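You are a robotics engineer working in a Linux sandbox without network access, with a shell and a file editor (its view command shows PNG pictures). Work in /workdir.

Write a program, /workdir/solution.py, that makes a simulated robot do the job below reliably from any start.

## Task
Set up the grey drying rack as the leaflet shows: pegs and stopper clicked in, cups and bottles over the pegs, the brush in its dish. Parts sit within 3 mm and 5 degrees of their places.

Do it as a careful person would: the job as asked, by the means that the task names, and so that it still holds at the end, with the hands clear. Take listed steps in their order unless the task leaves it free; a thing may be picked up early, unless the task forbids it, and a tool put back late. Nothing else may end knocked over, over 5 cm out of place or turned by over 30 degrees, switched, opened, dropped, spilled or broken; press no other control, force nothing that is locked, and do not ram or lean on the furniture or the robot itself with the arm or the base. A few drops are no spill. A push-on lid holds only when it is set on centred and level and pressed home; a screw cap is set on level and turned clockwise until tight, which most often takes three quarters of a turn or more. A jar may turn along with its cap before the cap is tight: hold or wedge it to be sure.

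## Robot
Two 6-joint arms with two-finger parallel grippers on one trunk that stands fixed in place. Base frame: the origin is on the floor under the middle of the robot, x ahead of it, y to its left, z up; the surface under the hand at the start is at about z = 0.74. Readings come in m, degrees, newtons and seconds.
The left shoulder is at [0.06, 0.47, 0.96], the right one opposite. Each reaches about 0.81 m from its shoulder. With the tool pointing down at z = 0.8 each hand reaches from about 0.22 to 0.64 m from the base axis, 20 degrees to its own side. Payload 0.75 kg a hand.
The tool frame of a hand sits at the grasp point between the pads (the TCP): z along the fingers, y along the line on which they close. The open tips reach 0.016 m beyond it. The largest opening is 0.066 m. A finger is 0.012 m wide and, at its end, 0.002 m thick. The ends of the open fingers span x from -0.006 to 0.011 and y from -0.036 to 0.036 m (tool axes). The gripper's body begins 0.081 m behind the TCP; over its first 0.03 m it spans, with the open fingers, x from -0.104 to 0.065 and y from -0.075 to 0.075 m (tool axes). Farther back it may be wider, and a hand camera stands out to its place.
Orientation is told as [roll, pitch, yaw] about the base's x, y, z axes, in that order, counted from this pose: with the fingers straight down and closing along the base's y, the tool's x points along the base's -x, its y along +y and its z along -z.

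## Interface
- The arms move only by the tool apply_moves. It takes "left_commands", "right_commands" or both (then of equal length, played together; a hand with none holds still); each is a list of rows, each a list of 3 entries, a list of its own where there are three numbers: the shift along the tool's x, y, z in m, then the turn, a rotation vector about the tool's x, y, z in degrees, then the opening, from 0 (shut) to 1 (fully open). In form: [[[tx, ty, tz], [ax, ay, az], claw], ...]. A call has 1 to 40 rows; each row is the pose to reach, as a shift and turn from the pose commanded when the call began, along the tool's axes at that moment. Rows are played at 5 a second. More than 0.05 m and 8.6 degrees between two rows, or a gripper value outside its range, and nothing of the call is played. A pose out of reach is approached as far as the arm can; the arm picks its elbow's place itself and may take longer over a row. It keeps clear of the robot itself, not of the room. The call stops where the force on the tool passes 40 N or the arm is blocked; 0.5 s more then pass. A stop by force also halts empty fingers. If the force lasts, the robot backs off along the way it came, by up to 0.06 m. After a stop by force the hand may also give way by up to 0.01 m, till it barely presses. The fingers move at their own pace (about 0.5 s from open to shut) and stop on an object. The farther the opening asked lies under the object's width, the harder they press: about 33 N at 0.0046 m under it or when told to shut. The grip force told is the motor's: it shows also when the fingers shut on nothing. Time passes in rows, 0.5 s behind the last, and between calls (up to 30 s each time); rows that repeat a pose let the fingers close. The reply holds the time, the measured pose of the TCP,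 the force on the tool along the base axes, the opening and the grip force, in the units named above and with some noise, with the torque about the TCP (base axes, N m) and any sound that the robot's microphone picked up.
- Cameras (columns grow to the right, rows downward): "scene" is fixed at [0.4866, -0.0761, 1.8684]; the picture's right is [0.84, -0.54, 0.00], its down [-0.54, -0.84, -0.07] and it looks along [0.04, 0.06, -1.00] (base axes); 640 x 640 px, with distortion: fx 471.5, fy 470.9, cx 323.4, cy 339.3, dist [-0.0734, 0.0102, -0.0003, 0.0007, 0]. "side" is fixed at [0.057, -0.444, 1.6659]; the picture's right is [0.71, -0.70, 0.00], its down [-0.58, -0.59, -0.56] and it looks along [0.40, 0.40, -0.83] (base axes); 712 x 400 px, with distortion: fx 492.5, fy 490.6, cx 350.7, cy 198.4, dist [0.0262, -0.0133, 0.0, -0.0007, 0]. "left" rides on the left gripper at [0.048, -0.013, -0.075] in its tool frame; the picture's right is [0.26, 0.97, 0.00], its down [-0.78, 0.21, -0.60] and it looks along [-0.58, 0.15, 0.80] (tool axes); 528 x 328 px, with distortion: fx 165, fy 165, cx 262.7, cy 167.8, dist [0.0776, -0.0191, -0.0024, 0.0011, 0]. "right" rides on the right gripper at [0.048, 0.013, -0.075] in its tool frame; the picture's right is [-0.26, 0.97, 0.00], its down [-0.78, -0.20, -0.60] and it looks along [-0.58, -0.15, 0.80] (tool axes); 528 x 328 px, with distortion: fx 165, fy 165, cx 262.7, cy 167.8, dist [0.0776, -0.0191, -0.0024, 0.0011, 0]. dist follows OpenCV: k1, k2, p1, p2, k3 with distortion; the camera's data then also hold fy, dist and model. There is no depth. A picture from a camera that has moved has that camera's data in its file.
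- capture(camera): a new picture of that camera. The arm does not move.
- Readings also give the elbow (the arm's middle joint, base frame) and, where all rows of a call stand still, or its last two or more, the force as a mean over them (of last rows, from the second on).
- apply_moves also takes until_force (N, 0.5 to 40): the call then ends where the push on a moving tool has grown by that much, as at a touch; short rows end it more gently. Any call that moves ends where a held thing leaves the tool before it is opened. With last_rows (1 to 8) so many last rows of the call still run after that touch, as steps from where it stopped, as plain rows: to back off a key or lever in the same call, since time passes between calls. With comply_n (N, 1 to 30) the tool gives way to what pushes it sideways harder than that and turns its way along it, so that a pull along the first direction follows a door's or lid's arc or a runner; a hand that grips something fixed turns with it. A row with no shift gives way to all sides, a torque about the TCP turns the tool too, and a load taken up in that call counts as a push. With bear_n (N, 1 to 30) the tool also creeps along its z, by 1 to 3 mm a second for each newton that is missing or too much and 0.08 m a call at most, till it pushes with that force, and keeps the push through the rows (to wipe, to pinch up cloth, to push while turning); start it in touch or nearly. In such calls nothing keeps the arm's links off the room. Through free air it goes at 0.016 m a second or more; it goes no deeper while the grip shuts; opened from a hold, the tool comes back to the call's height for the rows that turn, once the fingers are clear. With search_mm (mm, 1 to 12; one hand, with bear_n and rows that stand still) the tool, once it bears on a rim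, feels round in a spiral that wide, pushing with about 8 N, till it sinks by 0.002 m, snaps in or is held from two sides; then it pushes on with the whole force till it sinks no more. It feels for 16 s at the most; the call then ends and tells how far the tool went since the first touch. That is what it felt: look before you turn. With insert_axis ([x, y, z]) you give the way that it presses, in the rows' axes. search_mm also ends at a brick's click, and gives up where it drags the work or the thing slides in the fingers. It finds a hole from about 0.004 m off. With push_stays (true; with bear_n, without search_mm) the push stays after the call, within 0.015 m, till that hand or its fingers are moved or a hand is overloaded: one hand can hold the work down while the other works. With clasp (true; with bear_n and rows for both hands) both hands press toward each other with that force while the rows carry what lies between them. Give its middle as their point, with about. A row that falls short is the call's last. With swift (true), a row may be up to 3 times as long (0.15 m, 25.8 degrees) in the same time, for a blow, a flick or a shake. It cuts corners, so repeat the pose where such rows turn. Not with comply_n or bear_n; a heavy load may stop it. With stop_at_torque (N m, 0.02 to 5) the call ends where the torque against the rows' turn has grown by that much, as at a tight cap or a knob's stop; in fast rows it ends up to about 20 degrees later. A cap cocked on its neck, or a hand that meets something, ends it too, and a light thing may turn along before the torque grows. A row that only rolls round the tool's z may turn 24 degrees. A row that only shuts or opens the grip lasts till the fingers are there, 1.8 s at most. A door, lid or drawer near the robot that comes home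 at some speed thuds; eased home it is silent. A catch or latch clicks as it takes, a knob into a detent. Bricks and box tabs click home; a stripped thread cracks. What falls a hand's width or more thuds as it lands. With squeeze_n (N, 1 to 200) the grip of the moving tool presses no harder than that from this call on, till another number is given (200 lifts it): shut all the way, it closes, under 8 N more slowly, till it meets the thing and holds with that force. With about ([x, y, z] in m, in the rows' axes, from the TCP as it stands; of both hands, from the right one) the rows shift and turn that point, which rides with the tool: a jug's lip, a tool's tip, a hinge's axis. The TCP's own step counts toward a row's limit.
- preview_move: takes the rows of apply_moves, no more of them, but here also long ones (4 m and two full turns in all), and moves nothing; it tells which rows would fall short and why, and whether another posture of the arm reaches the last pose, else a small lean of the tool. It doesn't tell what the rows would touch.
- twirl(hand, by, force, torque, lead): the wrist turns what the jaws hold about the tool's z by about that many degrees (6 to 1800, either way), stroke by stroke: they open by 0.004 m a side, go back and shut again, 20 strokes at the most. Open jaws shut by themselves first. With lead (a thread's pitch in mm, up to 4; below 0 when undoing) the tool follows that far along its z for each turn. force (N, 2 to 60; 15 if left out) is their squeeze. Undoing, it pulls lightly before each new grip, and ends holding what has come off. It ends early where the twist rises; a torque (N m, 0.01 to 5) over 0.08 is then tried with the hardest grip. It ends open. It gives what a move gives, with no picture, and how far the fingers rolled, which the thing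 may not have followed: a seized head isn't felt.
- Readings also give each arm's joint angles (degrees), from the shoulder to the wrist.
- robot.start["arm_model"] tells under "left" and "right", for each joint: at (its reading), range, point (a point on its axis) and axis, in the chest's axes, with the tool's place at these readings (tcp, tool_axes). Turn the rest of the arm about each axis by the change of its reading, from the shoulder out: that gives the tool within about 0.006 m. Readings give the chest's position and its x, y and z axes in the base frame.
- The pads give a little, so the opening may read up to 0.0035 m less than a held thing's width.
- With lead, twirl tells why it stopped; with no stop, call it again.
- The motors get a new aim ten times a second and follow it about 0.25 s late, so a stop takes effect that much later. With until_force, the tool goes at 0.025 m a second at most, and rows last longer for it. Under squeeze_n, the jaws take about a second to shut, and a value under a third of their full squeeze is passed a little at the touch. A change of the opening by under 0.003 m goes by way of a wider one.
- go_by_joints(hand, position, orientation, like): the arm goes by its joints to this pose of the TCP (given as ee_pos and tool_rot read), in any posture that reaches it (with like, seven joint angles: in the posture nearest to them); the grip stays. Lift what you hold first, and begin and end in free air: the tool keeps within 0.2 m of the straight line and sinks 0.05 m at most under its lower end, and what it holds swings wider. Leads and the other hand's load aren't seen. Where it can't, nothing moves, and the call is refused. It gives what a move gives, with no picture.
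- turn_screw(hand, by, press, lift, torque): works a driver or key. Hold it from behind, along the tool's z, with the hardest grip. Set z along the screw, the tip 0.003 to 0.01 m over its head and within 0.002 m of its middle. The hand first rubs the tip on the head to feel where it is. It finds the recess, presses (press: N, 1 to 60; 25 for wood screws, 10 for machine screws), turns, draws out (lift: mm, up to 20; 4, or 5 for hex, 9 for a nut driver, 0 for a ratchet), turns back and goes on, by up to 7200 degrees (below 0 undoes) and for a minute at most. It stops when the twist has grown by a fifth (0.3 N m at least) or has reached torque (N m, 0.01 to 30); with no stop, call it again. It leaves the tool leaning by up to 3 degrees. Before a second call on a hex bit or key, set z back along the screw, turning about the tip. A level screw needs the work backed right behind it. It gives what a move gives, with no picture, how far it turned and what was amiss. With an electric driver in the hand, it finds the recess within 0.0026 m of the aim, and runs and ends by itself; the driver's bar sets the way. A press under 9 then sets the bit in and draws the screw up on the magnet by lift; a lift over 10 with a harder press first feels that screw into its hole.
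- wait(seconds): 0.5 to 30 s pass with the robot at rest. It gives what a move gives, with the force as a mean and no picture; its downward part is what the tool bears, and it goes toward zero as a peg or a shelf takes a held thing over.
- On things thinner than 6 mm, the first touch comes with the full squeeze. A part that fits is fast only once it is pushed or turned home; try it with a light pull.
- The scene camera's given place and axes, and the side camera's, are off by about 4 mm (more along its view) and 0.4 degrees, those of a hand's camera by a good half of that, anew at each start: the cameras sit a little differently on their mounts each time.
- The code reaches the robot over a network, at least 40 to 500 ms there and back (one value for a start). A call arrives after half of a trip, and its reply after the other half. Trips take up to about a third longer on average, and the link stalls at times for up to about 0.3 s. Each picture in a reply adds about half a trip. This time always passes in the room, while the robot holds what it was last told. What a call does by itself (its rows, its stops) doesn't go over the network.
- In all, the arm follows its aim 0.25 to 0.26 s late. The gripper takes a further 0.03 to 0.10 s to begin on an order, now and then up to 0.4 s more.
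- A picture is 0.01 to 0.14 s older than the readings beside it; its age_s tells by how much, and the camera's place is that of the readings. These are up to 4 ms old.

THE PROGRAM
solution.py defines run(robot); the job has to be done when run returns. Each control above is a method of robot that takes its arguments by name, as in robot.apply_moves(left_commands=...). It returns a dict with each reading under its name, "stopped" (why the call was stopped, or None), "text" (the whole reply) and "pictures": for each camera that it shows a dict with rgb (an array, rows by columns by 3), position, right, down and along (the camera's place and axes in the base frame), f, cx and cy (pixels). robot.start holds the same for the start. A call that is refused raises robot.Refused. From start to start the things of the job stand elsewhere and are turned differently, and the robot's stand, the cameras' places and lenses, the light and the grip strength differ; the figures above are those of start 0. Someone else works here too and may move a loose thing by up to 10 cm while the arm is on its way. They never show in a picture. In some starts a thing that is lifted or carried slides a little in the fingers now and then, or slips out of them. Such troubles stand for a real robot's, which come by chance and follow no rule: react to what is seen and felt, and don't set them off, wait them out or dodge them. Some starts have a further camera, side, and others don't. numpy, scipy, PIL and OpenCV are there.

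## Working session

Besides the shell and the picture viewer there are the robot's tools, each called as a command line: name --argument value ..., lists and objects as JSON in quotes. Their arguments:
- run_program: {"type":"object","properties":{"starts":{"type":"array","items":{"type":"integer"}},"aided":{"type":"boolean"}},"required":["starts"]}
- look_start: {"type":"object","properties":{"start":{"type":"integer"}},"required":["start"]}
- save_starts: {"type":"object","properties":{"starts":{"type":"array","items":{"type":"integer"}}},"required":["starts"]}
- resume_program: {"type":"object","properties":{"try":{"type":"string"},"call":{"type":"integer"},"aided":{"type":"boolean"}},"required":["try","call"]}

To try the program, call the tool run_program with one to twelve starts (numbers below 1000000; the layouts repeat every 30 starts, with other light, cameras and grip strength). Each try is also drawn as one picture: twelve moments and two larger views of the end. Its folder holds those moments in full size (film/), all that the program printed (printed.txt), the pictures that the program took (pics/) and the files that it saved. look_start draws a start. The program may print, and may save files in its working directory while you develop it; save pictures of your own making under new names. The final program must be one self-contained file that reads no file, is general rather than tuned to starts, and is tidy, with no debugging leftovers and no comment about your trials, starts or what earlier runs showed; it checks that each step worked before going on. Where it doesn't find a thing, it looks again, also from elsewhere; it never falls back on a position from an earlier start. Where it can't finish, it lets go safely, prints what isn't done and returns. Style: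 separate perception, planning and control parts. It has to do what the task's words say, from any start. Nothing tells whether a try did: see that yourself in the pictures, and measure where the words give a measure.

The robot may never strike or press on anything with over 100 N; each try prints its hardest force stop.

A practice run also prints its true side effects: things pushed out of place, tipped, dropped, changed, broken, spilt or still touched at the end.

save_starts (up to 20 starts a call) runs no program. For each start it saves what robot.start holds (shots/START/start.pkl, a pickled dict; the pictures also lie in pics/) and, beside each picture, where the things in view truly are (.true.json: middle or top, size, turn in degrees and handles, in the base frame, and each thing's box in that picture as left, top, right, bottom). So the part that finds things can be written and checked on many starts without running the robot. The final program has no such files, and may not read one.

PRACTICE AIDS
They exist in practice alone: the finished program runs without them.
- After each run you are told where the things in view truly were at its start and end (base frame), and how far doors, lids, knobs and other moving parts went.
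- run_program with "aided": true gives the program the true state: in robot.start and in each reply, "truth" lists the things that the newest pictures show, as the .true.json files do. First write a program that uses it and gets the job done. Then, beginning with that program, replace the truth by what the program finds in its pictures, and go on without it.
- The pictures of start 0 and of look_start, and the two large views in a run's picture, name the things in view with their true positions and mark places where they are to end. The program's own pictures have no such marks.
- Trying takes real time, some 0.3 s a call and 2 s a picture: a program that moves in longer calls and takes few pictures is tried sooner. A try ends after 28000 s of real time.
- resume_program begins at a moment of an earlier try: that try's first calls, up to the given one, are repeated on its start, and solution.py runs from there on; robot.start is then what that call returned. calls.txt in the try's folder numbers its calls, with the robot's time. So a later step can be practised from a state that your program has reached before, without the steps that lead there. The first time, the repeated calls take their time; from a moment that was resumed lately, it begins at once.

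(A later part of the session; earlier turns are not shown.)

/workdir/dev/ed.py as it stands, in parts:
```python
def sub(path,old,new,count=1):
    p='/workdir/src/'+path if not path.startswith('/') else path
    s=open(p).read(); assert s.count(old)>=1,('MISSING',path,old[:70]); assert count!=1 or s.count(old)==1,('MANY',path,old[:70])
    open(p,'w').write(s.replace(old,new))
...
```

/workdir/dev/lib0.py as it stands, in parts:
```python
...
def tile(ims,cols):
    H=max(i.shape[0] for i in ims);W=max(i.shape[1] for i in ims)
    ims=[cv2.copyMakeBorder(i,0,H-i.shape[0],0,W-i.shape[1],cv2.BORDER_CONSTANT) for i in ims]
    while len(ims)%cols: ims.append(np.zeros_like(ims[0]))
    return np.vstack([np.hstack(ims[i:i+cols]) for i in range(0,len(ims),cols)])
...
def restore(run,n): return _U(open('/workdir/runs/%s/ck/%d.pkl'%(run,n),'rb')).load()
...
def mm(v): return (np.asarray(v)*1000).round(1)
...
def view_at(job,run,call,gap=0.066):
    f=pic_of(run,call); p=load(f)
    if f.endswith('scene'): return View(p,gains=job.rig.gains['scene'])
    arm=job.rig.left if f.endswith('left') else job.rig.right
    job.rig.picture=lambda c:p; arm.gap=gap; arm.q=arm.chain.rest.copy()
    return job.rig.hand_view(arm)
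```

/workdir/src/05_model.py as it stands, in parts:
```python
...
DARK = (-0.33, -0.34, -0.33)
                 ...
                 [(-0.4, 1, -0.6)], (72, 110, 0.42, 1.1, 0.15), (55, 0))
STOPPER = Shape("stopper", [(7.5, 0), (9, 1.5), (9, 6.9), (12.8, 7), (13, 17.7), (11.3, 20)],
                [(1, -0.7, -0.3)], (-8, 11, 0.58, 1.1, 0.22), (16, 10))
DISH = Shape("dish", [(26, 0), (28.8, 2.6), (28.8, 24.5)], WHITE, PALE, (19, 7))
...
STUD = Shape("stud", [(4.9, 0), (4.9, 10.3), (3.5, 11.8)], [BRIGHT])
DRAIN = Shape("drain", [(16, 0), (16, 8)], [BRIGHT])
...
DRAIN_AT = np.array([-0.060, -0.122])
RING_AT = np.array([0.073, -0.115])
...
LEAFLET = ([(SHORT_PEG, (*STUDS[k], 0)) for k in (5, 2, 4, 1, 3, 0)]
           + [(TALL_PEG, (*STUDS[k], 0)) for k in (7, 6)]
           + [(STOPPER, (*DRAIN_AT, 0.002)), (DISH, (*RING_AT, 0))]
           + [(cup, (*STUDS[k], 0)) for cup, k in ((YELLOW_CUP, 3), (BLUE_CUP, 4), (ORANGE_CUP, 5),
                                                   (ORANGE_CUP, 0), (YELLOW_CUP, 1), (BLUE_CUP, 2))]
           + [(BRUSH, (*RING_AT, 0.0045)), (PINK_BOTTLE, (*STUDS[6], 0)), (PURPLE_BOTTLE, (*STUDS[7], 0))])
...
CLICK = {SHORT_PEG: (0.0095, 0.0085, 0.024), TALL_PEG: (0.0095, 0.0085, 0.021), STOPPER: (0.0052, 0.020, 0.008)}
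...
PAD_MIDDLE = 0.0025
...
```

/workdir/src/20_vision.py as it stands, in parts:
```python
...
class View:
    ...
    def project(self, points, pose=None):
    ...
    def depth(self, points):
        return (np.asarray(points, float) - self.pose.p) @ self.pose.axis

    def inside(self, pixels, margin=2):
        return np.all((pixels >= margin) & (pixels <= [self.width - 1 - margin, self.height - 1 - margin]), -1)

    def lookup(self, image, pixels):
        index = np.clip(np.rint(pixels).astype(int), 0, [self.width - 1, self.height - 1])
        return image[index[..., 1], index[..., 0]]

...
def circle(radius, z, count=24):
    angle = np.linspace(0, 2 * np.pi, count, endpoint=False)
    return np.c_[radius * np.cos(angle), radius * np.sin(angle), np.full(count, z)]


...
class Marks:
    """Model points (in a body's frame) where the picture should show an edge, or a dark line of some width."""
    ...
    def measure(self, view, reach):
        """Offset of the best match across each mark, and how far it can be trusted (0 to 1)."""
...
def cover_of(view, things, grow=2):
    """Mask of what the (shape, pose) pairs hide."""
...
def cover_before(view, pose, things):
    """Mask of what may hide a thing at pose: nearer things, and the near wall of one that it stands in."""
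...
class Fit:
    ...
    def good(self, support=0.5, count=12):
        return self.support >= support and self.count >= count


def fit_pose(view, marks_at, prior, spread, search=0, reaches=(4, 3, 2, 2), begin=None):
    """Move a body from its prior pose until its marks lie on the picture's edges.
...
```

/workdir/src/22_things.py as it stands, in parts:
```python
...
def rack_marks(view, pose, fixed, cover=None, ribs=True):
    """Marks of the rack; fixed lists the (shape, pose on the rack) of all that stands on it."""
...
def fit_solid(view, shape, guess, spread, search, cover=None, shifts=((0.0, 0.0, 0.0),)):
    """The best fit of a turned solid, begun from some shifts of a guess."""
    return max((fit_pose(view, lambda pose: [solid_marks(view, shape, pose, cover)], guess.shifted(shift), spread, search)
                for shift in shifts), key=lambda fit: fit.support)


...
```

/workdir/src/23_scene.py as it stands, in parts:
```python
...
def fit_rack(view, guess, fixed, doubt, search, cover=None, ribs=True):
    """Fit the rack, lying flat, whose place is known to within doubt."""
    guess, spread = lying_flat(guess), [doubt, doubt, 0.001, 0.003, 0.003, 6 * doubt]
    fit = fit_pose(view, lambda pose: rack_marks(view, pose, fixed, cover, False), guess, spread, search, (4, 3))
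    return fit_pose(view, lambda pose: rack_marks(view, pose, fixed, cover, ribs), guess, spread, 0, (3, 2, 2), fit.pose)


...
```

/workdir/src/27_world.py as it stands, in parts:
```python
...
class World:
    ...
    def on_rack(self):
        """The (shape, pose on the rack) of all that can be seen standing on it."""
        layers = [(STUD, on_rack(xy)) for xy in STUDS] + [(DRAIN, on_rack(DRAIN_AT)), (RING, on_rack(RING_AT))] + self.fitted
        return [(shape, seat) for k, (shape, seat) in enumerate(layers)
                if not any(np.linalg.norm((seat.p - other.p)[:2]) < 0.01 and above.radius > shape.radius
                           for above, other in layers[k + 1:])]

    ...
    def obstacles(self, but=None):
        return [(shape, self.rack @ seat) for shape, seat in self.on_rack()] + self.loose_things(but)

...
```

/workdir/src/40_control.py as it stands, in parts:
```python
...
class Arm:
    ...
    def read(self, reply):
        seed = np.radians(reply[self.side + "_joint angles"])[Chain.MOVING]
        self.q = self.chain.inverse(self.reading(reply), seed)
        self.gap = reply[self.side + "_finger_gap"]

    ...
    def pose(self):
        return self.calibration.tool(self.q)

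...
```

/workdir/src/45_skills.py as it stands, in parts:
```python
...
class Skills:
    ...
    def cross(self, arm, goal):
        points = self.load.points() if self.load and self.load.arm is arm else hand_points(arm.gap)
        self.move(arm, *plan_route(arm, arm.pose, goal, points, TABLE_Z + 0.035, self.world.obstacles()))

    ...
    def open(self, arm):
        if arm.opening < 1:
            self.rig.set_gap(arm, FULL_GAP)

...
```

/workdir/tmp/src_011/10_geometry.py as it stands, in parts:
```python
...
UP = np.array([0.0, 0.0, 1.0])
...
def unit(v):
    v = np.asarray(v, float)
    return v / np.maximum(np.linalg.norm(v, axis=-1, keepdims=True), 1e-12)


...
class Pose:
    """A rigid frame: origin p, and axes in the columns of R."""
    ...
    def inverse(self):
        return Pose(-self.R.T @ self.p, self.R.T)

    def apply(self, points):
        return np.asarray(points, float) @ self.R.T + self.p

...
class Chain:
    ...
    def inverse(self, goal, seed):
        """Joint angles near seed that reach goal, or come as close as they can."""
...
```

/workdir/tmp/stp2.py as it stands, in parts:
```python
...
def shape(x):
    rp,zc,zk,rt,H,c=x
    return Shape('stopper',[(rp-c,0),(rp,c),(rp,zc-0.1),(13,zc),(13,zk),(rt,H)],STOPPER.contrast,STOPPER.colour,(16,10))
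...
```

View /workdir/tmp/a.png

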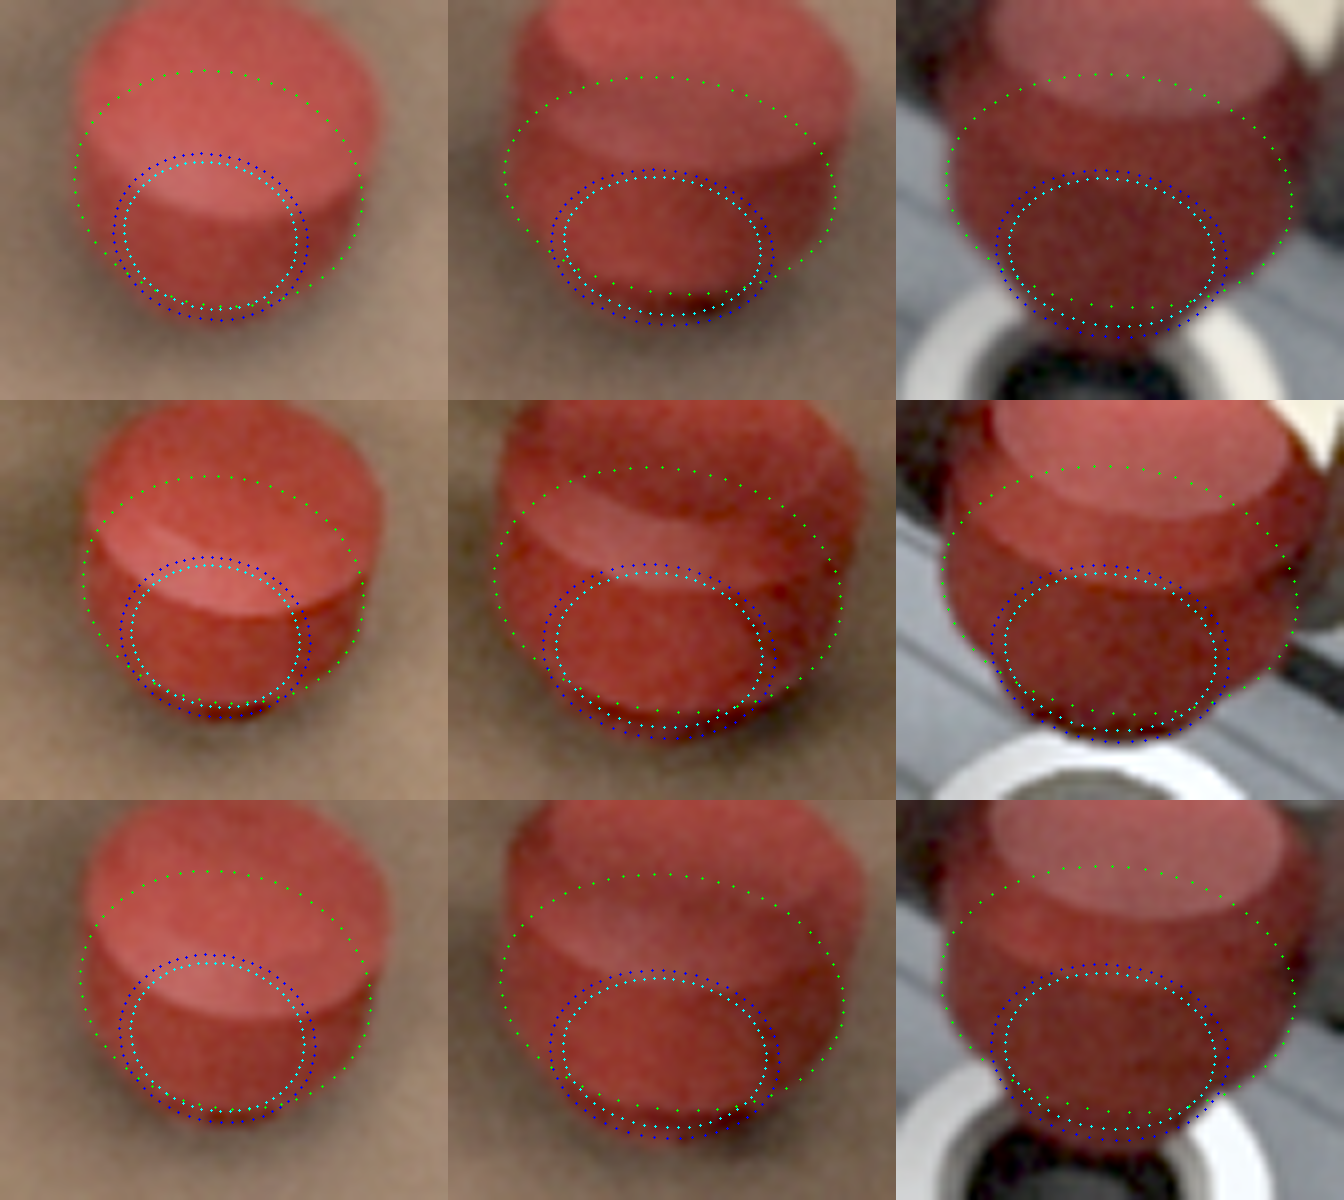

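```bash
cd /workdir && python - <<'E'
exec(open('/workdir/dev/ed.py').read())
sub('05_model','[(7.5, 0), (9, 1.5), (9, 6.9), (12.8, 7), (13, 17.7), (11.3, 20)]','[(8.7, 0), (8.7, 7.9), (13, 8), (13, 18.5), (10.3, 21.5)]') if False else None
print(open('/workdir/dev/ed.py').read())
E
sed -i 's/\[(7.5, 0), (9, 1.5), (9, 6.9), (12.8, 7), (13, 17.7), (11.3, 20)\]/[(8.7, 0), (8.7, 7.9), (13, 8), (13, 18.5), (10.3, 21.5)]/' src/05_model.py
cat > tmp/ring.py <<'E'
exec(open('/workdir/dev/lib0.py').read())
import re
R={}; ims=[]
for s in (0,3,6,9,11,12,13):
    run=f'012_start{s}'; L=open(f'runs/{run}/log.txt').read().split('\n')
    cks=[(int(l.split()[0]),l) for l in L if 'CHECKPOINT' in l]
    for l in L:
        if 'rack seen' not in l: continue
        c=int(l.split()[0]); ck=[k for k in cks if k[0]<c][-1]
        if 'step' not in ck[1]: continue
        st=int(ck[1].split()[-1])
        if st not in (8,9,12,15,16): continue
        job=restore(run,ck[0]); w=job.world
        held=[x for x in L if x.split()[:1]==[str(c)] and ' held ' in x]
        gap=float(held[0].split()[-1])/1000 if held else 0.066
        v=view_at(job,run,c,gap); shape=LEAFLET[st][0]; arm=job.rig.left if st==8 else job.rig.right
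        hid=[(shape,Pose(arm.pose.apply([PAD_MIDDLE,0,shape.grip_depth])-shape.grip_height*UP))] if held else [(shape,w.rack@Pose(LEAFLET[st][1]))]
        cover=cover_of(v,hid,3)
        f=fit_rack(v,w.rack,[x for x in w.on_rack() if x[0] in CLICK and x[0] is not STOPPER or x[0] is STUD],0.003,5,cover|cover_of(v,[(a,w.rack@b) for a,b in w.on_rack() if a.radius>0.025 or a in(STOPPER,DRAIN)],3))
        if not f.good(0.7,100): continue
        for name,sh,seat in (('stopper',STOPPER,[*DRAIN_AT,0.002]),('dish',DISH,[*RING_AT,0])):
            if (name=='stopper' and st<9) or (name=='dish' and st<=9 and held) or (name=='dish' and st==8): continue
            pl=f.pose@Pose(seat)
            if v.depth(pl.p)<0.04 or np.linalg.norm(pl.p-v.pose.p)>0.2: continue
            cv=cover_before(v,pl,[o for o in w.obstacles() if o[0] is not sh])|(cover if not(st==9 and name=='dish') else 0)
            g=fit_solid(v,sh,pl,[0.003,0.003,0.003,1e-4,1e-4,1e-4],4,cv)
            if g.good(0.7,35): R.setdefault((name,st),[]).append((s,*mm((f.pose.inverse()@g.pose).p-seat)))
for k,r in R.items(): r=np.array(r); print(k,len(r),np.median(r[:,1:],0),r[:,1:].std(0), {int(s):np.median(r[r[:,0]==s,1:],0).round(1).tolist() for s in set(r[:,0])})
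E
python tmp/ring.py; for s in 0 3 6 9 11 12 13; do echo "-- $s"; grep -E "RESULT|TRUTH (ass|che)" runs/012_start$s/log.txt | sed -E 's/^ *[0-9]+ +[0-9.]+ //; s/RESULT //; s/ lean 0.0//; s/ (cup|bottle)//; s/  +/ /g' | tr '\n' ';' | sed 's/TRUTH/\nTRUTH/g'; echo; done
```

```text
def sub(path,old,new,count=1):
    p='/workdir/src/'+path if not path.startswith('/') else path
    s=open(p).read(); assert s.count(old)>=1,('MISSING',path,old[:70]); assert count!=1 or s.count(old)==1,('MANY',path,old[:70])
    open(p,'w').write(s.replace(old,new))
def cut(path,first,after,new):
    """replace from `first` up to (not including) `after`; after=None: to the end"""
    p='/workdir/src/'+path; s=open(p).read(); i=s.index(first); j=len(s) if after is None else s.index(after,i+1)
    open(p,'w').write(s[:i]+new+s[j:])

('dish', 9) 7 [ 0.4 -0.1 -0.3] [0.49 0.53 0.47] {0: [0.9, -0.7, 0.1], 3: [0.4, -0.7, 0.1], 6: [0.6, 0.3, -0.6], 9: [0.1, -0.1, -0.3], 11: [1.5, 0.9, -1.2], 12: [-0.1, 0.0, -0.1], 13: [0.4, -0.4, -0.9]}
('dish', 12) 10 [ 0.2  -0.35 -0.55] [0.47 0.41 0.35] {0: [0.5, -0.4, -0.5], 3: [0.2, -0.4, -0.7], 6: [0.0, 0.4, -0.5], 9: [-0.2, 0.2, -0.1], 11: [0.7, 0.7, -1.0], 12: [-0.7, 0.0, -1.0], 13: [-0.7, -0.6, -1.2]}
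('stopper', 15) 15 [ 0.5  0.  -0.7] [0.34 0.09 0.35] {0: [0.8, -0.1, -0.8], 3: [0.6, -0.1, -0.6], 6: [0.5, -0.0, -0.4], 9: [0.6, -0.0, -0.6], 11: [0.7, -0.2, -1.0], 12: [0.4, 0.0, -1.0], 13: [0.6, 0.0, -0.8]}
('dish', 16) 4 [0.7  0.25 0.4 ] [0.42 0.15 0.4 ] {12: [0.9, 0.3, 0.0], 6: [0.5, 0.2, 0.8]}
-- 0
dish [ 0.9 -0.7 0.1];yellow [ 0.4 -1.5 -0.4];blue [ 0.6 0.1 -0.3];orange [ 2.3 1.1 -0.3];orange [-0.3 0.5 -0.3];orange [-0.9 1.3 -0.3];orange [ 0.9 0.7 -0.3];yellow [-0.6 1. -0.3];blue [ 0.5 -0.4 -0.2];brush [ 1.2 -0.3 0. ];pink [ 1.3 -1.2 -0.3];pink [ 0.2 0.3 -0.3];purple [ 0.6 1.6 -0.4];purple [ 0.6 0.4 -0.4];
TRUTH assembled rack [388.9 4. ] 4.9 | yel[ 0.2 -1.3] blu[0.3 0.4] ora[0.3 0.1] ora[1. 0.6] yel[-1. 0.5] blu[-0. -0.9] pin[0.2 0.5] pur[0.7 0.1] whi[ 1.5 -0.7] rou[1.6 0.3];yellow [ 1. -1.6 -0.3];blue [ 1.3 -0.1 -0.3];orange [ 0.5 0.5 -0.3];orange [ 1.5 -0.1 -0.3];yellow [ 0.2 0.9 -0.3];blue [ 0.5 -0.4 -0.2];brush [ 2. -0.5 0. ];brush [ 1.5 -2.8 0. ];brush [-1.8 -1.2 -0.1] lean 1.0;brush [3.4 0.4 0.1];brush [ 0.2 -1.7 0.3];pink [ 0.8 0.5 -0.3];purple [ 1.1 0.3 -0.4];
TRUTH checked rack [388.9 4. ] 4.9 | yel[ 0.2 -1.3] blu[0.3 0.4] ora[0.3 0.1] ora[1. 0.6] yel[-1. 0.5] blu[-0. -0.9] pin[0.2 0.5] pur[0.7 0.1] whi[1.6 0.3] rou[ 0.4 -1.7];
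-- 3
dish [ 0.4 -0.7 0.1];yellow [ 1.3 -0.3 -0.3];blue [ 0.7 -0.3 -0.3];orange [ 1.1 -1.7 -0.4];orange [ 0.2 -1. -0.3];orange [-0.9 -0.6 -0.3];yellow [-0.8 0.5 -0.3];blue [ 0.2 -0.7 -0.2];brush [0.8 0.6 0.1];pink [ 0.5 -0.6 -0.1];purple [-0.2 -0.3 -0.2];
TRUTH assembled rack [382.8 4.4] 4.7 | yel[ 1. -0.8] blu[ 0.3 -0.1] ora[ 0.4 -1.3] ora[-1.3 -0.9] yel[-1. -0.2] blu[ 0.2 -0.6] pin[ 0.9 -0.8] pur[-0.4 -1. ] whi[0.9 0.1] rou[2. 1.];yellow [ 1.7 -1.2 -0.4];yellow [ 0.9 -2.5 -0.3];yellow [ 0.1 0.6 -0.4];blue [ 1.4 -0.3 -0.2];orange [ 1. -0.9 -0.4];orange [-0.6 -1.4 -0.3];yellow [-0.1 0.5 -0.3];blue [ 0.4 -0.7 -0.2];brush [1.7 0.7 0. ];pink [ 1.1 -0.6 -0. ];purple [ 0.2 -0.5 -0.3];
TRUTH checked rack [382.8 4.4] 4.7 | yel[-0.8 1.3] blu[ 0.3 -0.1] ora[ 0.4 -1.3] ora[-1.3 -0.9] yel[-1. -0.2] blu[ 0.2 -0.6] pin[ 0.9 -0.8] pur[-0.4 -1. ] whi[0.9 0.1] rou[2. 1.];
-- 6
dish [-0.1 0. 0. ];yellow [ 0.5 0.8 -0.4];blue [-1.3 -1.3 -0.4];blue [-1.3 -0.6 -0.4];orange [-0.5 0. -0.4];orange [-0.9 -0.7 -0.3];yellow [-0.4 -0.1 -0.3];blue [ 0.8 1.9 -0.2];blue [-0.4 1.2 -0.2];brush [1.7 1. 0.1];brush [-1.6 -0.4 0. ];pink [ 0.2 2.5 -0.1];pink [-0.3 -1.3 0. ];purple [-0.4 1.6 -0.2];purple [-0.1 1.5 -0.2];
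TRUTH assembled rack [391.6 7.3] 3.9 | yel[0.6 0.2] blu[-1.1 -0.9] ora[-0.6 -0.1] ora[-0.7 -1.1] yel[-0.2 -0.4] blu[-0.7 1.5] pin[-0.6 -1.5] pur[-0.3 1.2] whi[0.7 0.4] rou[-1.4 -0.5];yellow [ 0.8 -0.1 -0.3];blue [-0.8 -0.7 -0.3];orange [ 0.1 0. -0.4];orange [-0.3 -1.6 -0.3];yellow [ 0.2 0. -0.4];blue [-0.4 1.2 -0.2];brush [-0.9 -0.4 0. ];pink [-0.1 -1.3 -0.1];purple [ 0.1 1.5 -0.2];
TRUTH checked rack [391.6 7.3] 3.9 | yel[0.6 0.2] blu[-1.1 -0.9] ora[-0.6 -0.1] ora[-0.7 -1.1] yel[-0.2 -0.4] blu[-0.7 1.5] pin[-0.6 -1.5] pur[-0.3 1.2] whi[0.7 0.4] rou[-1.4 -0.5];
-- 9
dish [-0.2 -0.2 -0.1];yellow [ 2. 2.1 -0.3];yellow [-0.5 0. -0.3];blue [-0.3 -0.7 -0.4];orange [-0.3 -1.1 -0.3];orange [-1.1 -1.3 -0.3];orange [ 0.3 0.5 -0.3];yellow [-0.2 -0.6 -0.3];blue [-0.1 -0.2 -0.2];brush [ 1.5 -1.3 0. ];brush [0.9 0.1 0. ];pink [-0.7 -1.7 -0. ];pink [ 3.1 -1.8 -0. ];pink [ 0.7 1. -0.1];purple [-0. -1.3 -0.3];
TRUTH assembled rack [387.1 2.7] 3.2 | yel[-1.4 -0.3] blu[-0. -1.5] ora[-0.6 -1.6] ora[0.5 0.2] yel[-0.1 -0.9] blu[-0.7 -1. ] pin[0.6 0.9] pur[-0.2 -1.2] whi[ 1.6 -0.1] rou[ 1.6 -0.1];yellow [-0. -0.7 -0.4];blue [ 0.3 -1. -0.3];orange [ 0.5 -1.2 -0.3];orange [ 1.3 -0.2 -0.3];yellow [ 0.5 -0.6 -0.3];blue [-0. -0.2 -0.2];brush [1.7 0.1 0. ];pink [1.3 1. 0.1];purple [ 0.1 -1. -0.2];
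TRUTH checked rack [387.1 2.7] 3.2 | yel[-1.4 -0.3] blu[-0. -1.5] ora[-0.6 -1.6] ora[0.5 0.2] yel[-0.1 -0.9] blu[-0.7 -1. ] pin[0.6 0.9] pur[-0.2 -1.2] whi[ 1.6 -0.1] rou[ 1.6 -0.1];
-- 11
dish [ 0.7 0.3 -0.2];yellow [-0. 0.7 -0.3];blue [-0.1 -0.2 -0.3];orange [-0.4 -0.1 -0.4];orange [ 0.8 -0.2 -0.3];yellow [-0.2 0.5 -0.3];blue [ 0.1 -0.5 -0.3];brush [ 0.3 1.8 -0. ];brush [ 0.5 -1.3 -0. ];pink [-0.4 -0.6 -0.3];purple [-0.3 -0.1 -0.4];
TRUTH assembled rack [397.9 8.7] 4.4 | yel[-0.8 1. ] blu[-0.1 -0.3] ora[-0.3 -0.5] ora[-0.1 -0.8] yel[-0.3 -0.1] blu[-0.6 -1.3] pin[-0. -0.5] pur[-0.6 0.3] whi[1.5 0.3] rou[ 1.5 -0.7];yellow [ 0.8 0.3 -0.4];blue [ 0.7 -0.5 -0.3];orange [ 0.5 -0.1 -0.4];orange [ 1.1 -0.9 -0.4];yellow [ 0.6 0.5 -0.2];blue [ 0.1 -0.5 -0.2];brush [ 1.4 -1.6 -0. ];brush [-0.1 -0.3 -0. ];pink [ 0.5 -0.7 0. ];purple [ 0.3 -0.2 -0.4];
TRUTH checked rack [397.9 8.7] 4.4 | yel[-0.8 1. ] blu[-0.1 -0.3] ora[-0.3 -0.5] ora[-0.1 -0.8] yel[-0.3 -0.1] blu[-0.6 -1.3] pin[-0. -0.5] pur[-0.6 0.3] whi[1.5 0.3] rou[-0.4 0.5];
-- 12
dish [-0.1 -0.1 0. ];yellow [ 0.5 0.2 -0.4];blue [ 0.5 0.2 -0.3];orange [-0.2 -1.3 -0.4];orange [ 0.3 -1. -0.4];yellow [-2.1 -0.8 -0.3];yellow [-0.5 0.6 -0.3];blue [ 1.2 -0.4 -0.1];brush [2.1 0.3 0. ];brush [ 1.7 -0.2 0. ];pink [ 0.3 -1. -0.2];purple [-0.1 0.1 -0.2];
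TRUTH assembled rack [387.1 1.2] 4.5 | yel[ 0.3 -0.6] blu[0.9 0.1] ora[ 0.2 -2.1] ora[-0.1 -2.1] yel[-0.4 -0.3] blu[ 1.1 -0.7] pin[ 0.1 -1.2] pur[ 0.3 -0.5] whi[2.1 0.6] rou[ 3. -0.5];yellow [ 1.2 -0.7 -0.2];blue [ 1. 0.1 -0.2];orange [ 0.6 -1.3 -0.4];orange [ 0.5 -1.8 -0.3];yellow [ 0.2 0.5 -0.2];blue [ 1.2 -0.2 -0.2];brush [ 2.5 -0.2 0.1];brush [-0.6 -1. 0. ];pink [ 0.9 -1. -0.1];purple [ 0.3 0. -0.2];
TRUTH checked rack [387.1 1.2] 4.5 | yel[ 0.3 -0.6] blu[0.9 0.1] ora[ 0.2 -2.1] ora[-0.1 -2.1] yel[-0.4 -0.3] blu[ 1.1 -0.7] pin[ 0.1 -1.2] pur[ 0.3 -0.5] whi[2.1 0.6] rou[-1.1 -1.2];
-- 13
dish [-0.3 -0.8 -0.2];yellow [ 0.2 0.2 -0.1];blue [-0.7 -0.2 -0.3];orange [-0.3 -0.8 -0.4];orange [ 0.2 -0.3 -0.3];yellow [-1.1 0.8 -0.3];blue [ 0.5 -0.3 -0.2];brush [-0.2 -0.4 0. ];pink [-0.9 -3. -0.1];pink [ 2.4 -0.8 -0. ];pink [ 2.4 -0.9 -0.1];pink [ 1.6 -0.5 -0. ];purple [ 1.1 0.3 -0.2];
TRUTH assembled rack [398.6 4.7] 4.2 | yel[ 0.1 -0.2] blu[-0.8 -0.3] ora[ 0.1 -1.6] ora[-0.1 -0.2] yel[-1. 0.6] blu[-0. -0.7] pin[ 2. -0.4] pur[ 0.7 -0.6] whi[ 0.3 -0.3] rou[ 0.3 -0.3];yellow [ 0.9 -0.1 -0.4];blue [-0.1 -0.3 -0.3];orange [ 0.7 -0.8 -0.4];orange [ 0.5 -1.2 -0.3];yellow [-0.6 0.9 -0.2];blue [ 0.3 -0.3 -0.2];brush [ 0.7 -0.5 0. ];pink [ 2.3 -0.5 0. ];pink [ 1.2 -0.8 0.1];purple [ 1.5 0.3 -0.3];
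TRUTH checked rack [398.6 4.7] 4.2 | yel[ 0.1 -0.2] blu[-0.8 -0.3] ora[ 0.1 -1.6] ora[-0.1 -0.2] yel[-1. 0.6] blu[-0. -0.7] pin[ 1. -0.4] pur[ 0.7 -0.6] whi[ 0.3 -0.3] rou[ 0.3 -0.3];
```

```bash
cd /workdir && cat > tmp/ring2.py <<'E'
exec(open('/workdir/dev/lib0.py').read())
ims=[]
for s in (9,11,13):
    run=f'012_start{s}'; L=open(f'runs/{run}/log.txt').read().split('\n')
    job=restore(run,[int(l.split()[0]) for l in L if 'CHECKPOINT' in l][0]); w=job.world
    out=[]
    for l in L:
        if ' cal right' not in l: continue
        c=int(l.split()[0]); v=view_at(job,run,c)
        f=fit_pose(v,lambda p:rack_marks(v,p,w.on_rack()),w.rack,[0.005]*3+[0.02]*3,3)
        pl=f.pose@on_rack(RING_AT); px=v.project(pl.p); d=np.linalg.norm(pl.p-v.pose.p)
        if v.inside(px,30) and not v.lookup(v.blind,px): out.append((d,c,v,pl,px))
    for d,c,v,pl,px in sorted(out,key=lambda o:o[0])[:2]:
        x0,y0=np.rint(px).astype(int); sc=7
        cr=v.rgb[max(y0-30,0):y0+30,x0-55:x0+55]; im=(255*np.clip((cr-20)/np.percentile(cr,90)/1.1,0,1)).astype(np.uint8)[...,::-1]; im=cv2.resize(im,None,fx=sc,fy=sc,interpolation=cv2.INTER_CUBIC)
        for r,z,col in ((33,5,(0,255,0)),(30,5,(0,255,255)),(33,0,(0,0,255))):
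            for q in v.project(pl.apply(circle(r/1000,z/1000,50))): cv2.circle(im,tuple(np.rint((q-[x0-55,max(y0-30,0)]+0.5)*sc-0.5).astype(int)),1,col,-1)
        ims.append(im[::-1,::-1]); print(s,c,d)
cv2.imwrite('tmp/a.png',tile(ims,2))
E
python tmp/ring2.py
```

```text
9 42 0.20431707076366468
9 38 0.2457233742282114
11 42 0.1997041183453277
11 34 0.2464120113236156
13 42 0.20831588355674596
13 34 0.2515545569110606
```

View /workdir/tmp/a.png

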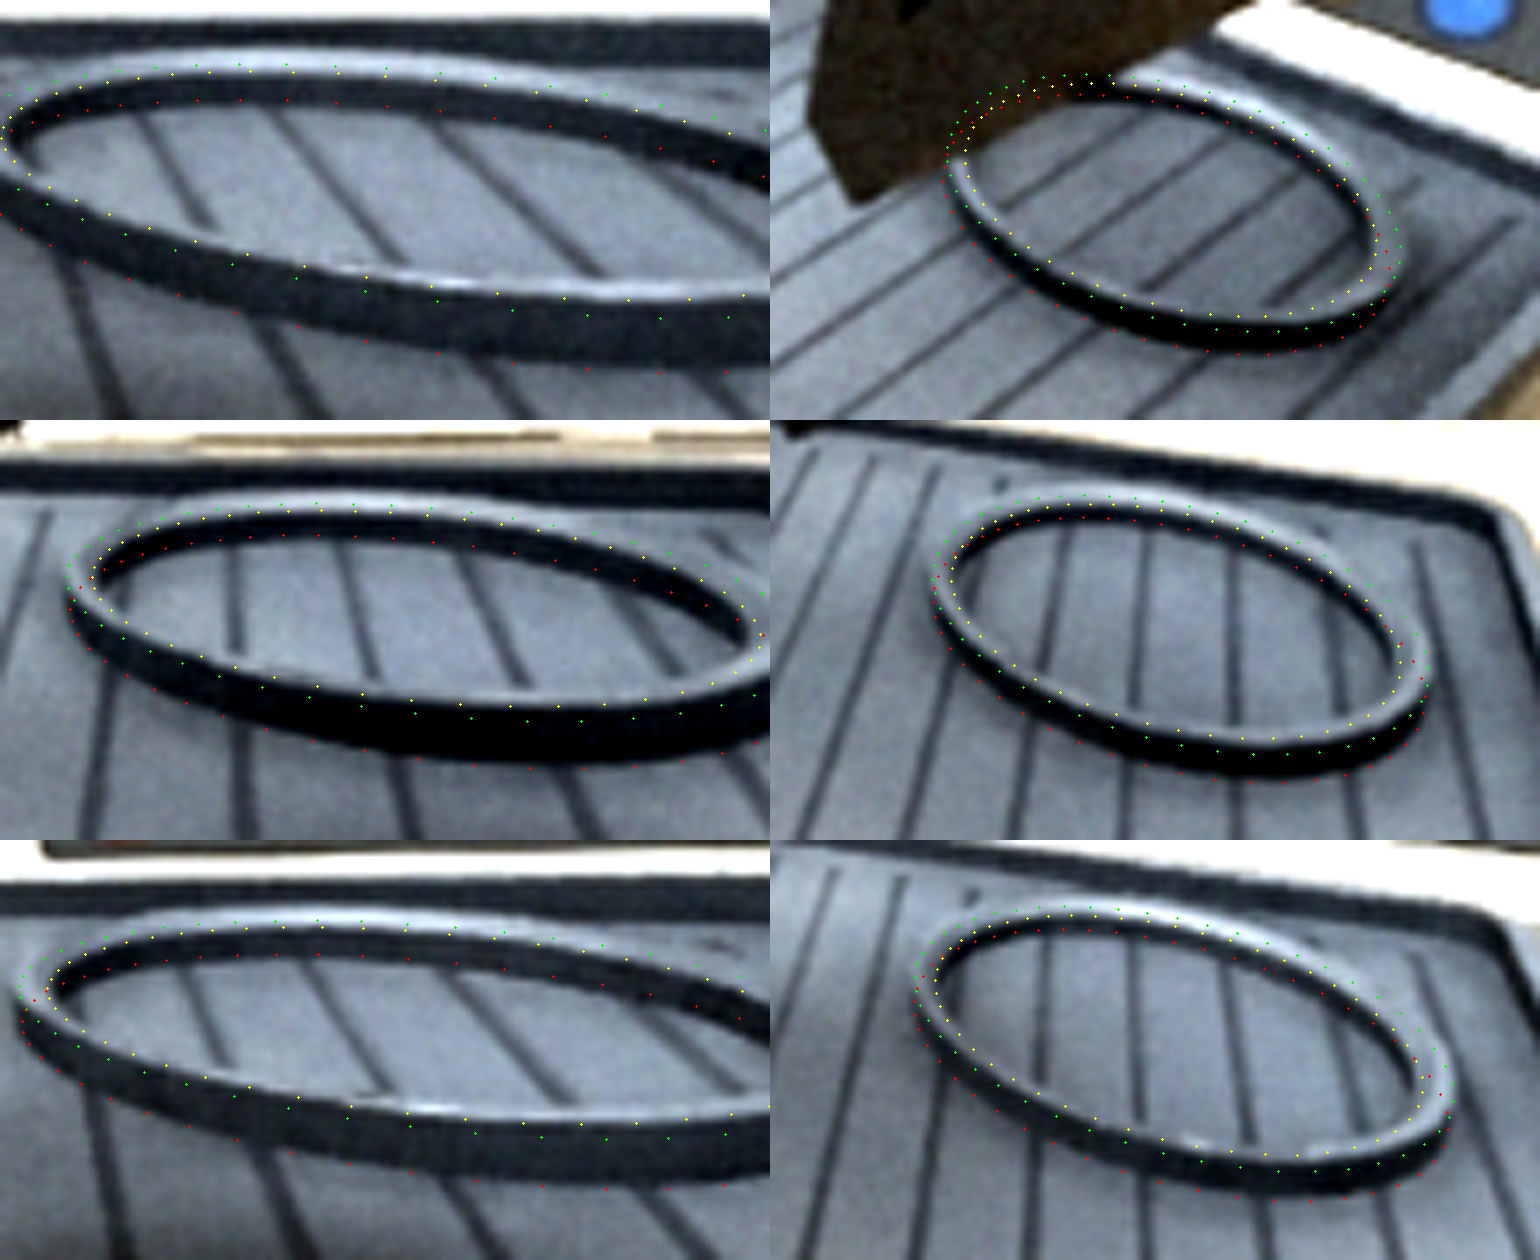

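```bash
cd /workdir && cat > tmp/ring2.py <<'E'
exec(open('/workdir/dev/lib0.py').read())
V=[]
for s in (0,3,6,9,10,11,12,13):
    run=f'012_start{s}'; L=open(f'runs/{run}/log.txt').read().split('\n')
    job=restore(run,[int(l.split()[0]) for l in L if 'CHECKPOINT' in l][0]); w=job.world
    for l in L:
        if ' cal ' not in l: continue
        c=int(l.split()[0]); v=view_at(job,run,c)
        f=fit_pose(v,lambda p:rack_marks(v,p,w.on_rack()),w.rack,[0.005]*3+[0.02]*3,3)
        pl=f.pose@on_rack(RING_AT); px=v.project(pl.p); d=np.linalg.norm(pl.p-v.pose.p)
        if f.good(0.8,100) and v.inside(px,30) and not v.lookup(v.blind,px) and d<0.34: V.append((s,l.split()[3],v,f.pose))
def marks(v,R,x):
    cx,cy,Ro,Ri,h,z0=x/1000; eye=R.inverse().apply(v.pose.p); a0=np.arctan2(eye[1]-cy,eye[0]-cx); out=[]
    for r,z,off,sg in ((Ro,z0,0,-1),(Ro,h,0,1),(Ri,h,np.pi,-1),(Ri,z0,np.pi,1)):
        a=a0+off+np.linspace(-1.15,1.15,24); P=np.c_[cx+r*np.cos(a),cy+r*np.sin(a),np.full(24,z)]
        T=np.c_[-np.sin(a),np.cos(a),0*a]; N=unit(np.cross(T,P-eye)); N*=np.sign(N[:,2:])*sg*(1 if off==0 else -1)*(1)
        if off: N=-N if False else N
        out.append((P,N))
    return out
def fit(Vs,x):
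    for it in range(5):
        obs=[]
        for s,side,v,R in Vs:
            for k,(P,N) in enumerate(marks(v,R,x)):
                up=N*np.sign(N[:,2:]); N=up if k in (1,2) else -up      # normal leaves the dark band
                m=Marks(v,R,P,N,[DARK])
                if len(m)==24: o,t=m.measure(v,2); obs.append((v,R,k,m.pixels+o[:,None]*m.across,m.across,t))
        def res(x): return np.concatenate([np.sqrt(t)*np.sum((v.project(R.apply(marks(v,R,x)[k][0]))-p)*a,1) for v,R,k,p,a,t in obs])
        r=least_squares(res,x,loss='soft_l1',f_scale=0.3); x=r.x
    return x.round(2),np.std(r.fun).round(2),len(Vs)
x=np.array([74,-115,33,30,5.5,0.])
print(fit(V,x))
for side in ('left','right'): print(side,fit([a for a in V if a[1]==side],x))
for s in (0,3,6,9,11,13): print(s,fit([a for a in V if a[0]==s],x))
E
time python tmp/ring2.py
```

```text
(array([  73.63, -114.82,   32.75,   29.26,    5.34,   -0.16]), np.float64(0.3), 59)
left (array([  74.04, -115.68,   32.64,   28.77,    4.92,   -0.45]), np.float64(0.23), 16)
right (array([  73.96, -114.79,   33.  ,   29.17,    5.33,   -0.2 ]), np.float64(0.31), 43)
0 (array([  73.82, -114.83,   32.68,   29.21,    5.16,   -0.33]), np.float64(0.33), 7)
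3 (array([  73.42, -114.76,   32.66,   29.32,    5.46,   -0.15]), np.float64(0.3), 8)
6 (array([  73.92, -114.83,   32.91,   29.43,    5.08,   -0.27]), np.float64(0.26), 8)
9 (array([  73.57, -114.84,   32.6 ,   29.49,    5.15,   -0.21]), np.float64(0.26), 7)
11 (array([  73.61, -114.8 ,   32.86,   29.02,    5.58,    0.01]), np.float64(0.28), 7)
13 (array([  73.54, -114.78,   32.76,   29.18,    5.55,   -0.08]), np.float64(0.31), 7)
real	0m24.748s
user	0m27.227s
sys	0m0.192s
```

```bash
cd /workdir && cat > tmp/sd.py <<'E'
import re,glob,numpy as np
np.set_printoptions(precision=2,suppress=True,linewidth=200)
rows=[]
vec=lambda l,k=0:np.array(re.findall(r'\[(.*?)\]',l)[k].replace(',',' ').split(),float)
import sys
for f in sorted(glob.glob('/workdir/runs/%s_*/log.txt'%sys.argv[1])):
    sd=[];rel=None;regrip=False
    for l in open(f):
        if 'PLAN' in l and rel is None: regrip=False
        if 'gap' in l and 'expected' in l: sd=[]
        if 'set down' in l: sd.append(vec(l))
        if 'released' in l: rel=vec(l)
        if 'TROUBLE' in l or 'CHECKPOINT' in l: rel=None
        if 'RESULT' in l and rel is not None:
            rows.append((l.split()[3],len(sd),regrip,*sd[0],*sd[-1],*rel,*vec(l)[:2])); rel=None; regrip=True
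for names in (('yellow','blue','orange'),('brush',),('pink','purple'),('dish',)):
  for rg in (0,1):
    a=np.array([r[1:] for r in rows if r[0] in names and r[2]==rg],float)
    if len(a)<2: continue
    sd,rel,res=a[:,5:8],a[:,8:11],a[:,11:13]
    print(names,'regrip',rg,len(a),'two-step %.2f'%(a[:,0]==2).mean(),'sd',sd.mean(0),sd.std(0),'rel',rel.mean(0),rel.std(0),'res',res.mean(0),res.std(0))
    print('      res-sd',(res-sd[:,:2]).mean(0),(res-sd[:,:2]).std(0),'res-rel',(res-rel[:,:2]).mean(0),(res-rel[:,:2]).std(0),'res-mid',(res-(rel+sd)[:,:2]/2).std(0))
for r in rows:
    if np.hypot(*r[-2:])>1.9: print(r[:3],np.array(r[3:]))
E
python tmp/sd.py 012
```

```text
('yellow', 'blue', 'orange') regrip 0 46 two-step 0.54 sd [ 0.17 -0.03  1.1 ] [0.62 0.79 1.11] rel [ 0.23 -0.03  1.18] [0.8  1.17 1.56] res [ 0.08 -0.2 ] [0.88 0.88]
      res-sd [-0.09 -0.17] [0.52 0.34] res-rel [-0.15 -0.17] [0.72 0.76] res-mid [0.57 0.49]
('yellow', 'blue', 'orange') regrip 1 9 two-step 0.78 sd [0.01 0.24 1.82] [0.62 0.61 1.25] rel [-0.04  0.09  1.82] [0.84 0.88 1.26] res [-0.2   0.11] [0.58 0.73]
      res-sd [-0.21 -0.13] [0.45 0.44] res-rel [-0.16  0.02] [0.81 0.57] res-mid [0.57 0.42]
('brush',) regrip 0 11 two-step 0.73 sd [0.25 0.01 1.45] [0.78 0.65 0.67] rel [ 0.08 -0.45  1.14] [1.08 0.98 0.83] res [ 1.05 -0.18] [1.12 1.18]
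      res-sd [ 0.81 -0.19] [0.73 0.79] res-rel [0.97 0.26] [0.98 0.75] res-mid [0.84 0.73]
('brush',) regrip 1 4 two-step 1.00 sd [0.05 0.03 1.32] [0.78 0.69 1.44] rel [-0.08 -0.18  1.47] [1.43 0.58 1.54] res [ 0.38 -0.45] [1.22 0.52]
      res-sd [ 0.32 -0.48] [1.   1.04] res-rel [ 0.45 -0.28] [1.23 1.05] res-mid [1.06 1.02]
('pink', 'purple') regrip 0 15 two-step 0.53 sd [0.25 0.07 1.05] [0.46 0.58 0.49] rel [0.39 0.03 1.05] [0.77 0.95 0.73] res [ 0.15 -0.3 ] [0.66 1.36]
      res-sd [-0.1  -0.37] [0.55 0.99] res-rel [-0.25 -0.33] [0.67 1.05] res-mid [0.53 0.99]
('pink', 'purple') regrip 1 9 two-step 1.00 sd [ 0.6  -0.38  2.04] [0.92 0.72 1.26] rel [ 0.68 -0.47  2.11] [1.34 1.1  1.52] res [ 1.18 -0.23] [1.16 1.03]
      res-sd [0.58 0.14] [0.56 0.53] res-rel [0.5  0.23] [0.83 0.8 ] res-mid [0.66 0.64]
('dish',) regrip 0 8 two-step 0.62 sd [ 0.43 -0.01  0.79] [0.32 0.5  0.54] rel [ 0.31 -0.12  0.28] [0.73 1.05 0.7 ] res [ 0.24 -0.17] [0.44 0.52]
      res-sd [-0.19 -0.16] [0.35 0.42] res-rel [-0.08 -0.05] [0.52 0.76] res-mid [0.38 0.51]
('orange', 2, False) [-0.6  0.4  3.1  1.7  1.3  3.6  2.   0.9  3.6  2.3  1.1]
('brush', 2, False) [ 0.1  0.3  2.3  0.1 -0.5  1.6  0.3 -1.7  1.3  1.5 -2.8]
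('brush', 2, False) [ 0.3  0.8  2.7  2.1 -0.   1.4  2.4 -0.4  1.3  3.4  0.4]
('orange', 2, False) [-0.9  0.4  2.   1.4 -0.3  2.4  1.3 -0.8  2.2  2.1 -0.5]
('yellow', 2, False) [-0.2  0.2  3.  -0.9 -1.  -0.3 -1.2 -1.  -0.9 -2.1 -0.8]
('brush', 1, False) [ 0.2 -0.1  1.   0.2 -0.1  1.  -0.5 -1.1  0.7  2.1  0.3]
('pink', 1, False) [ 0.1 -0.1  1.4  0.1 -0.1  1.4 -0.1 -0.1  1.3 -0.9 -3. ]
('pink', 2, True) [ 0.1  0.2  2.5  1.4 -1.1  2.8  1.9 -1.4  3.   2.4 -0.8]
('pink', 2, True) [-0.   0.1  1.9  2.1 -1.   3.5  3.1 -1.2  4.4  2.4 -0.9]
('orange', 2, False) [ 0.1  0.1  1.8  1.  -1.  -0.4  0.9 -0.9 -0.4  1.1 -1.7]
('yellow', 2, False) [ 0.   0.4  1.9  1.  -2.2  2.7  1.7 -3.9  3.5  0.9 -2.5]
('blue', 2, False) [ 0.5 -0.2  1.8  1.2  1.8  2.2  1.   2.4  2.6  0.8  1.9]
('brush', 2, False) [0.3 0.1 2.6 1.3 0.5 2.1 1.3 0.8 2.  1.7 1. ]
('pink', 2, False) [ 0.7  0.   1.8 -0.4  1.2  1.9 -0.6  1.4  2.1  0.2  2.5]
('yellow', 2, False) [-0.3 -1.7  1.6  1.2  2.3  5.6  1.3  3.3  6.8  2.   2.1]
('brush', 1, False) [ 0.3 -0.6  1.3  0.3 -0.6  1.3  0.6 -1.5  0.8  1.5 -1.3]
('pink', 2, True) [ 0.4 -0.5  3.   1.7 -1.   3.   1.5 -0.9  3.   3.1 -1.8]
```

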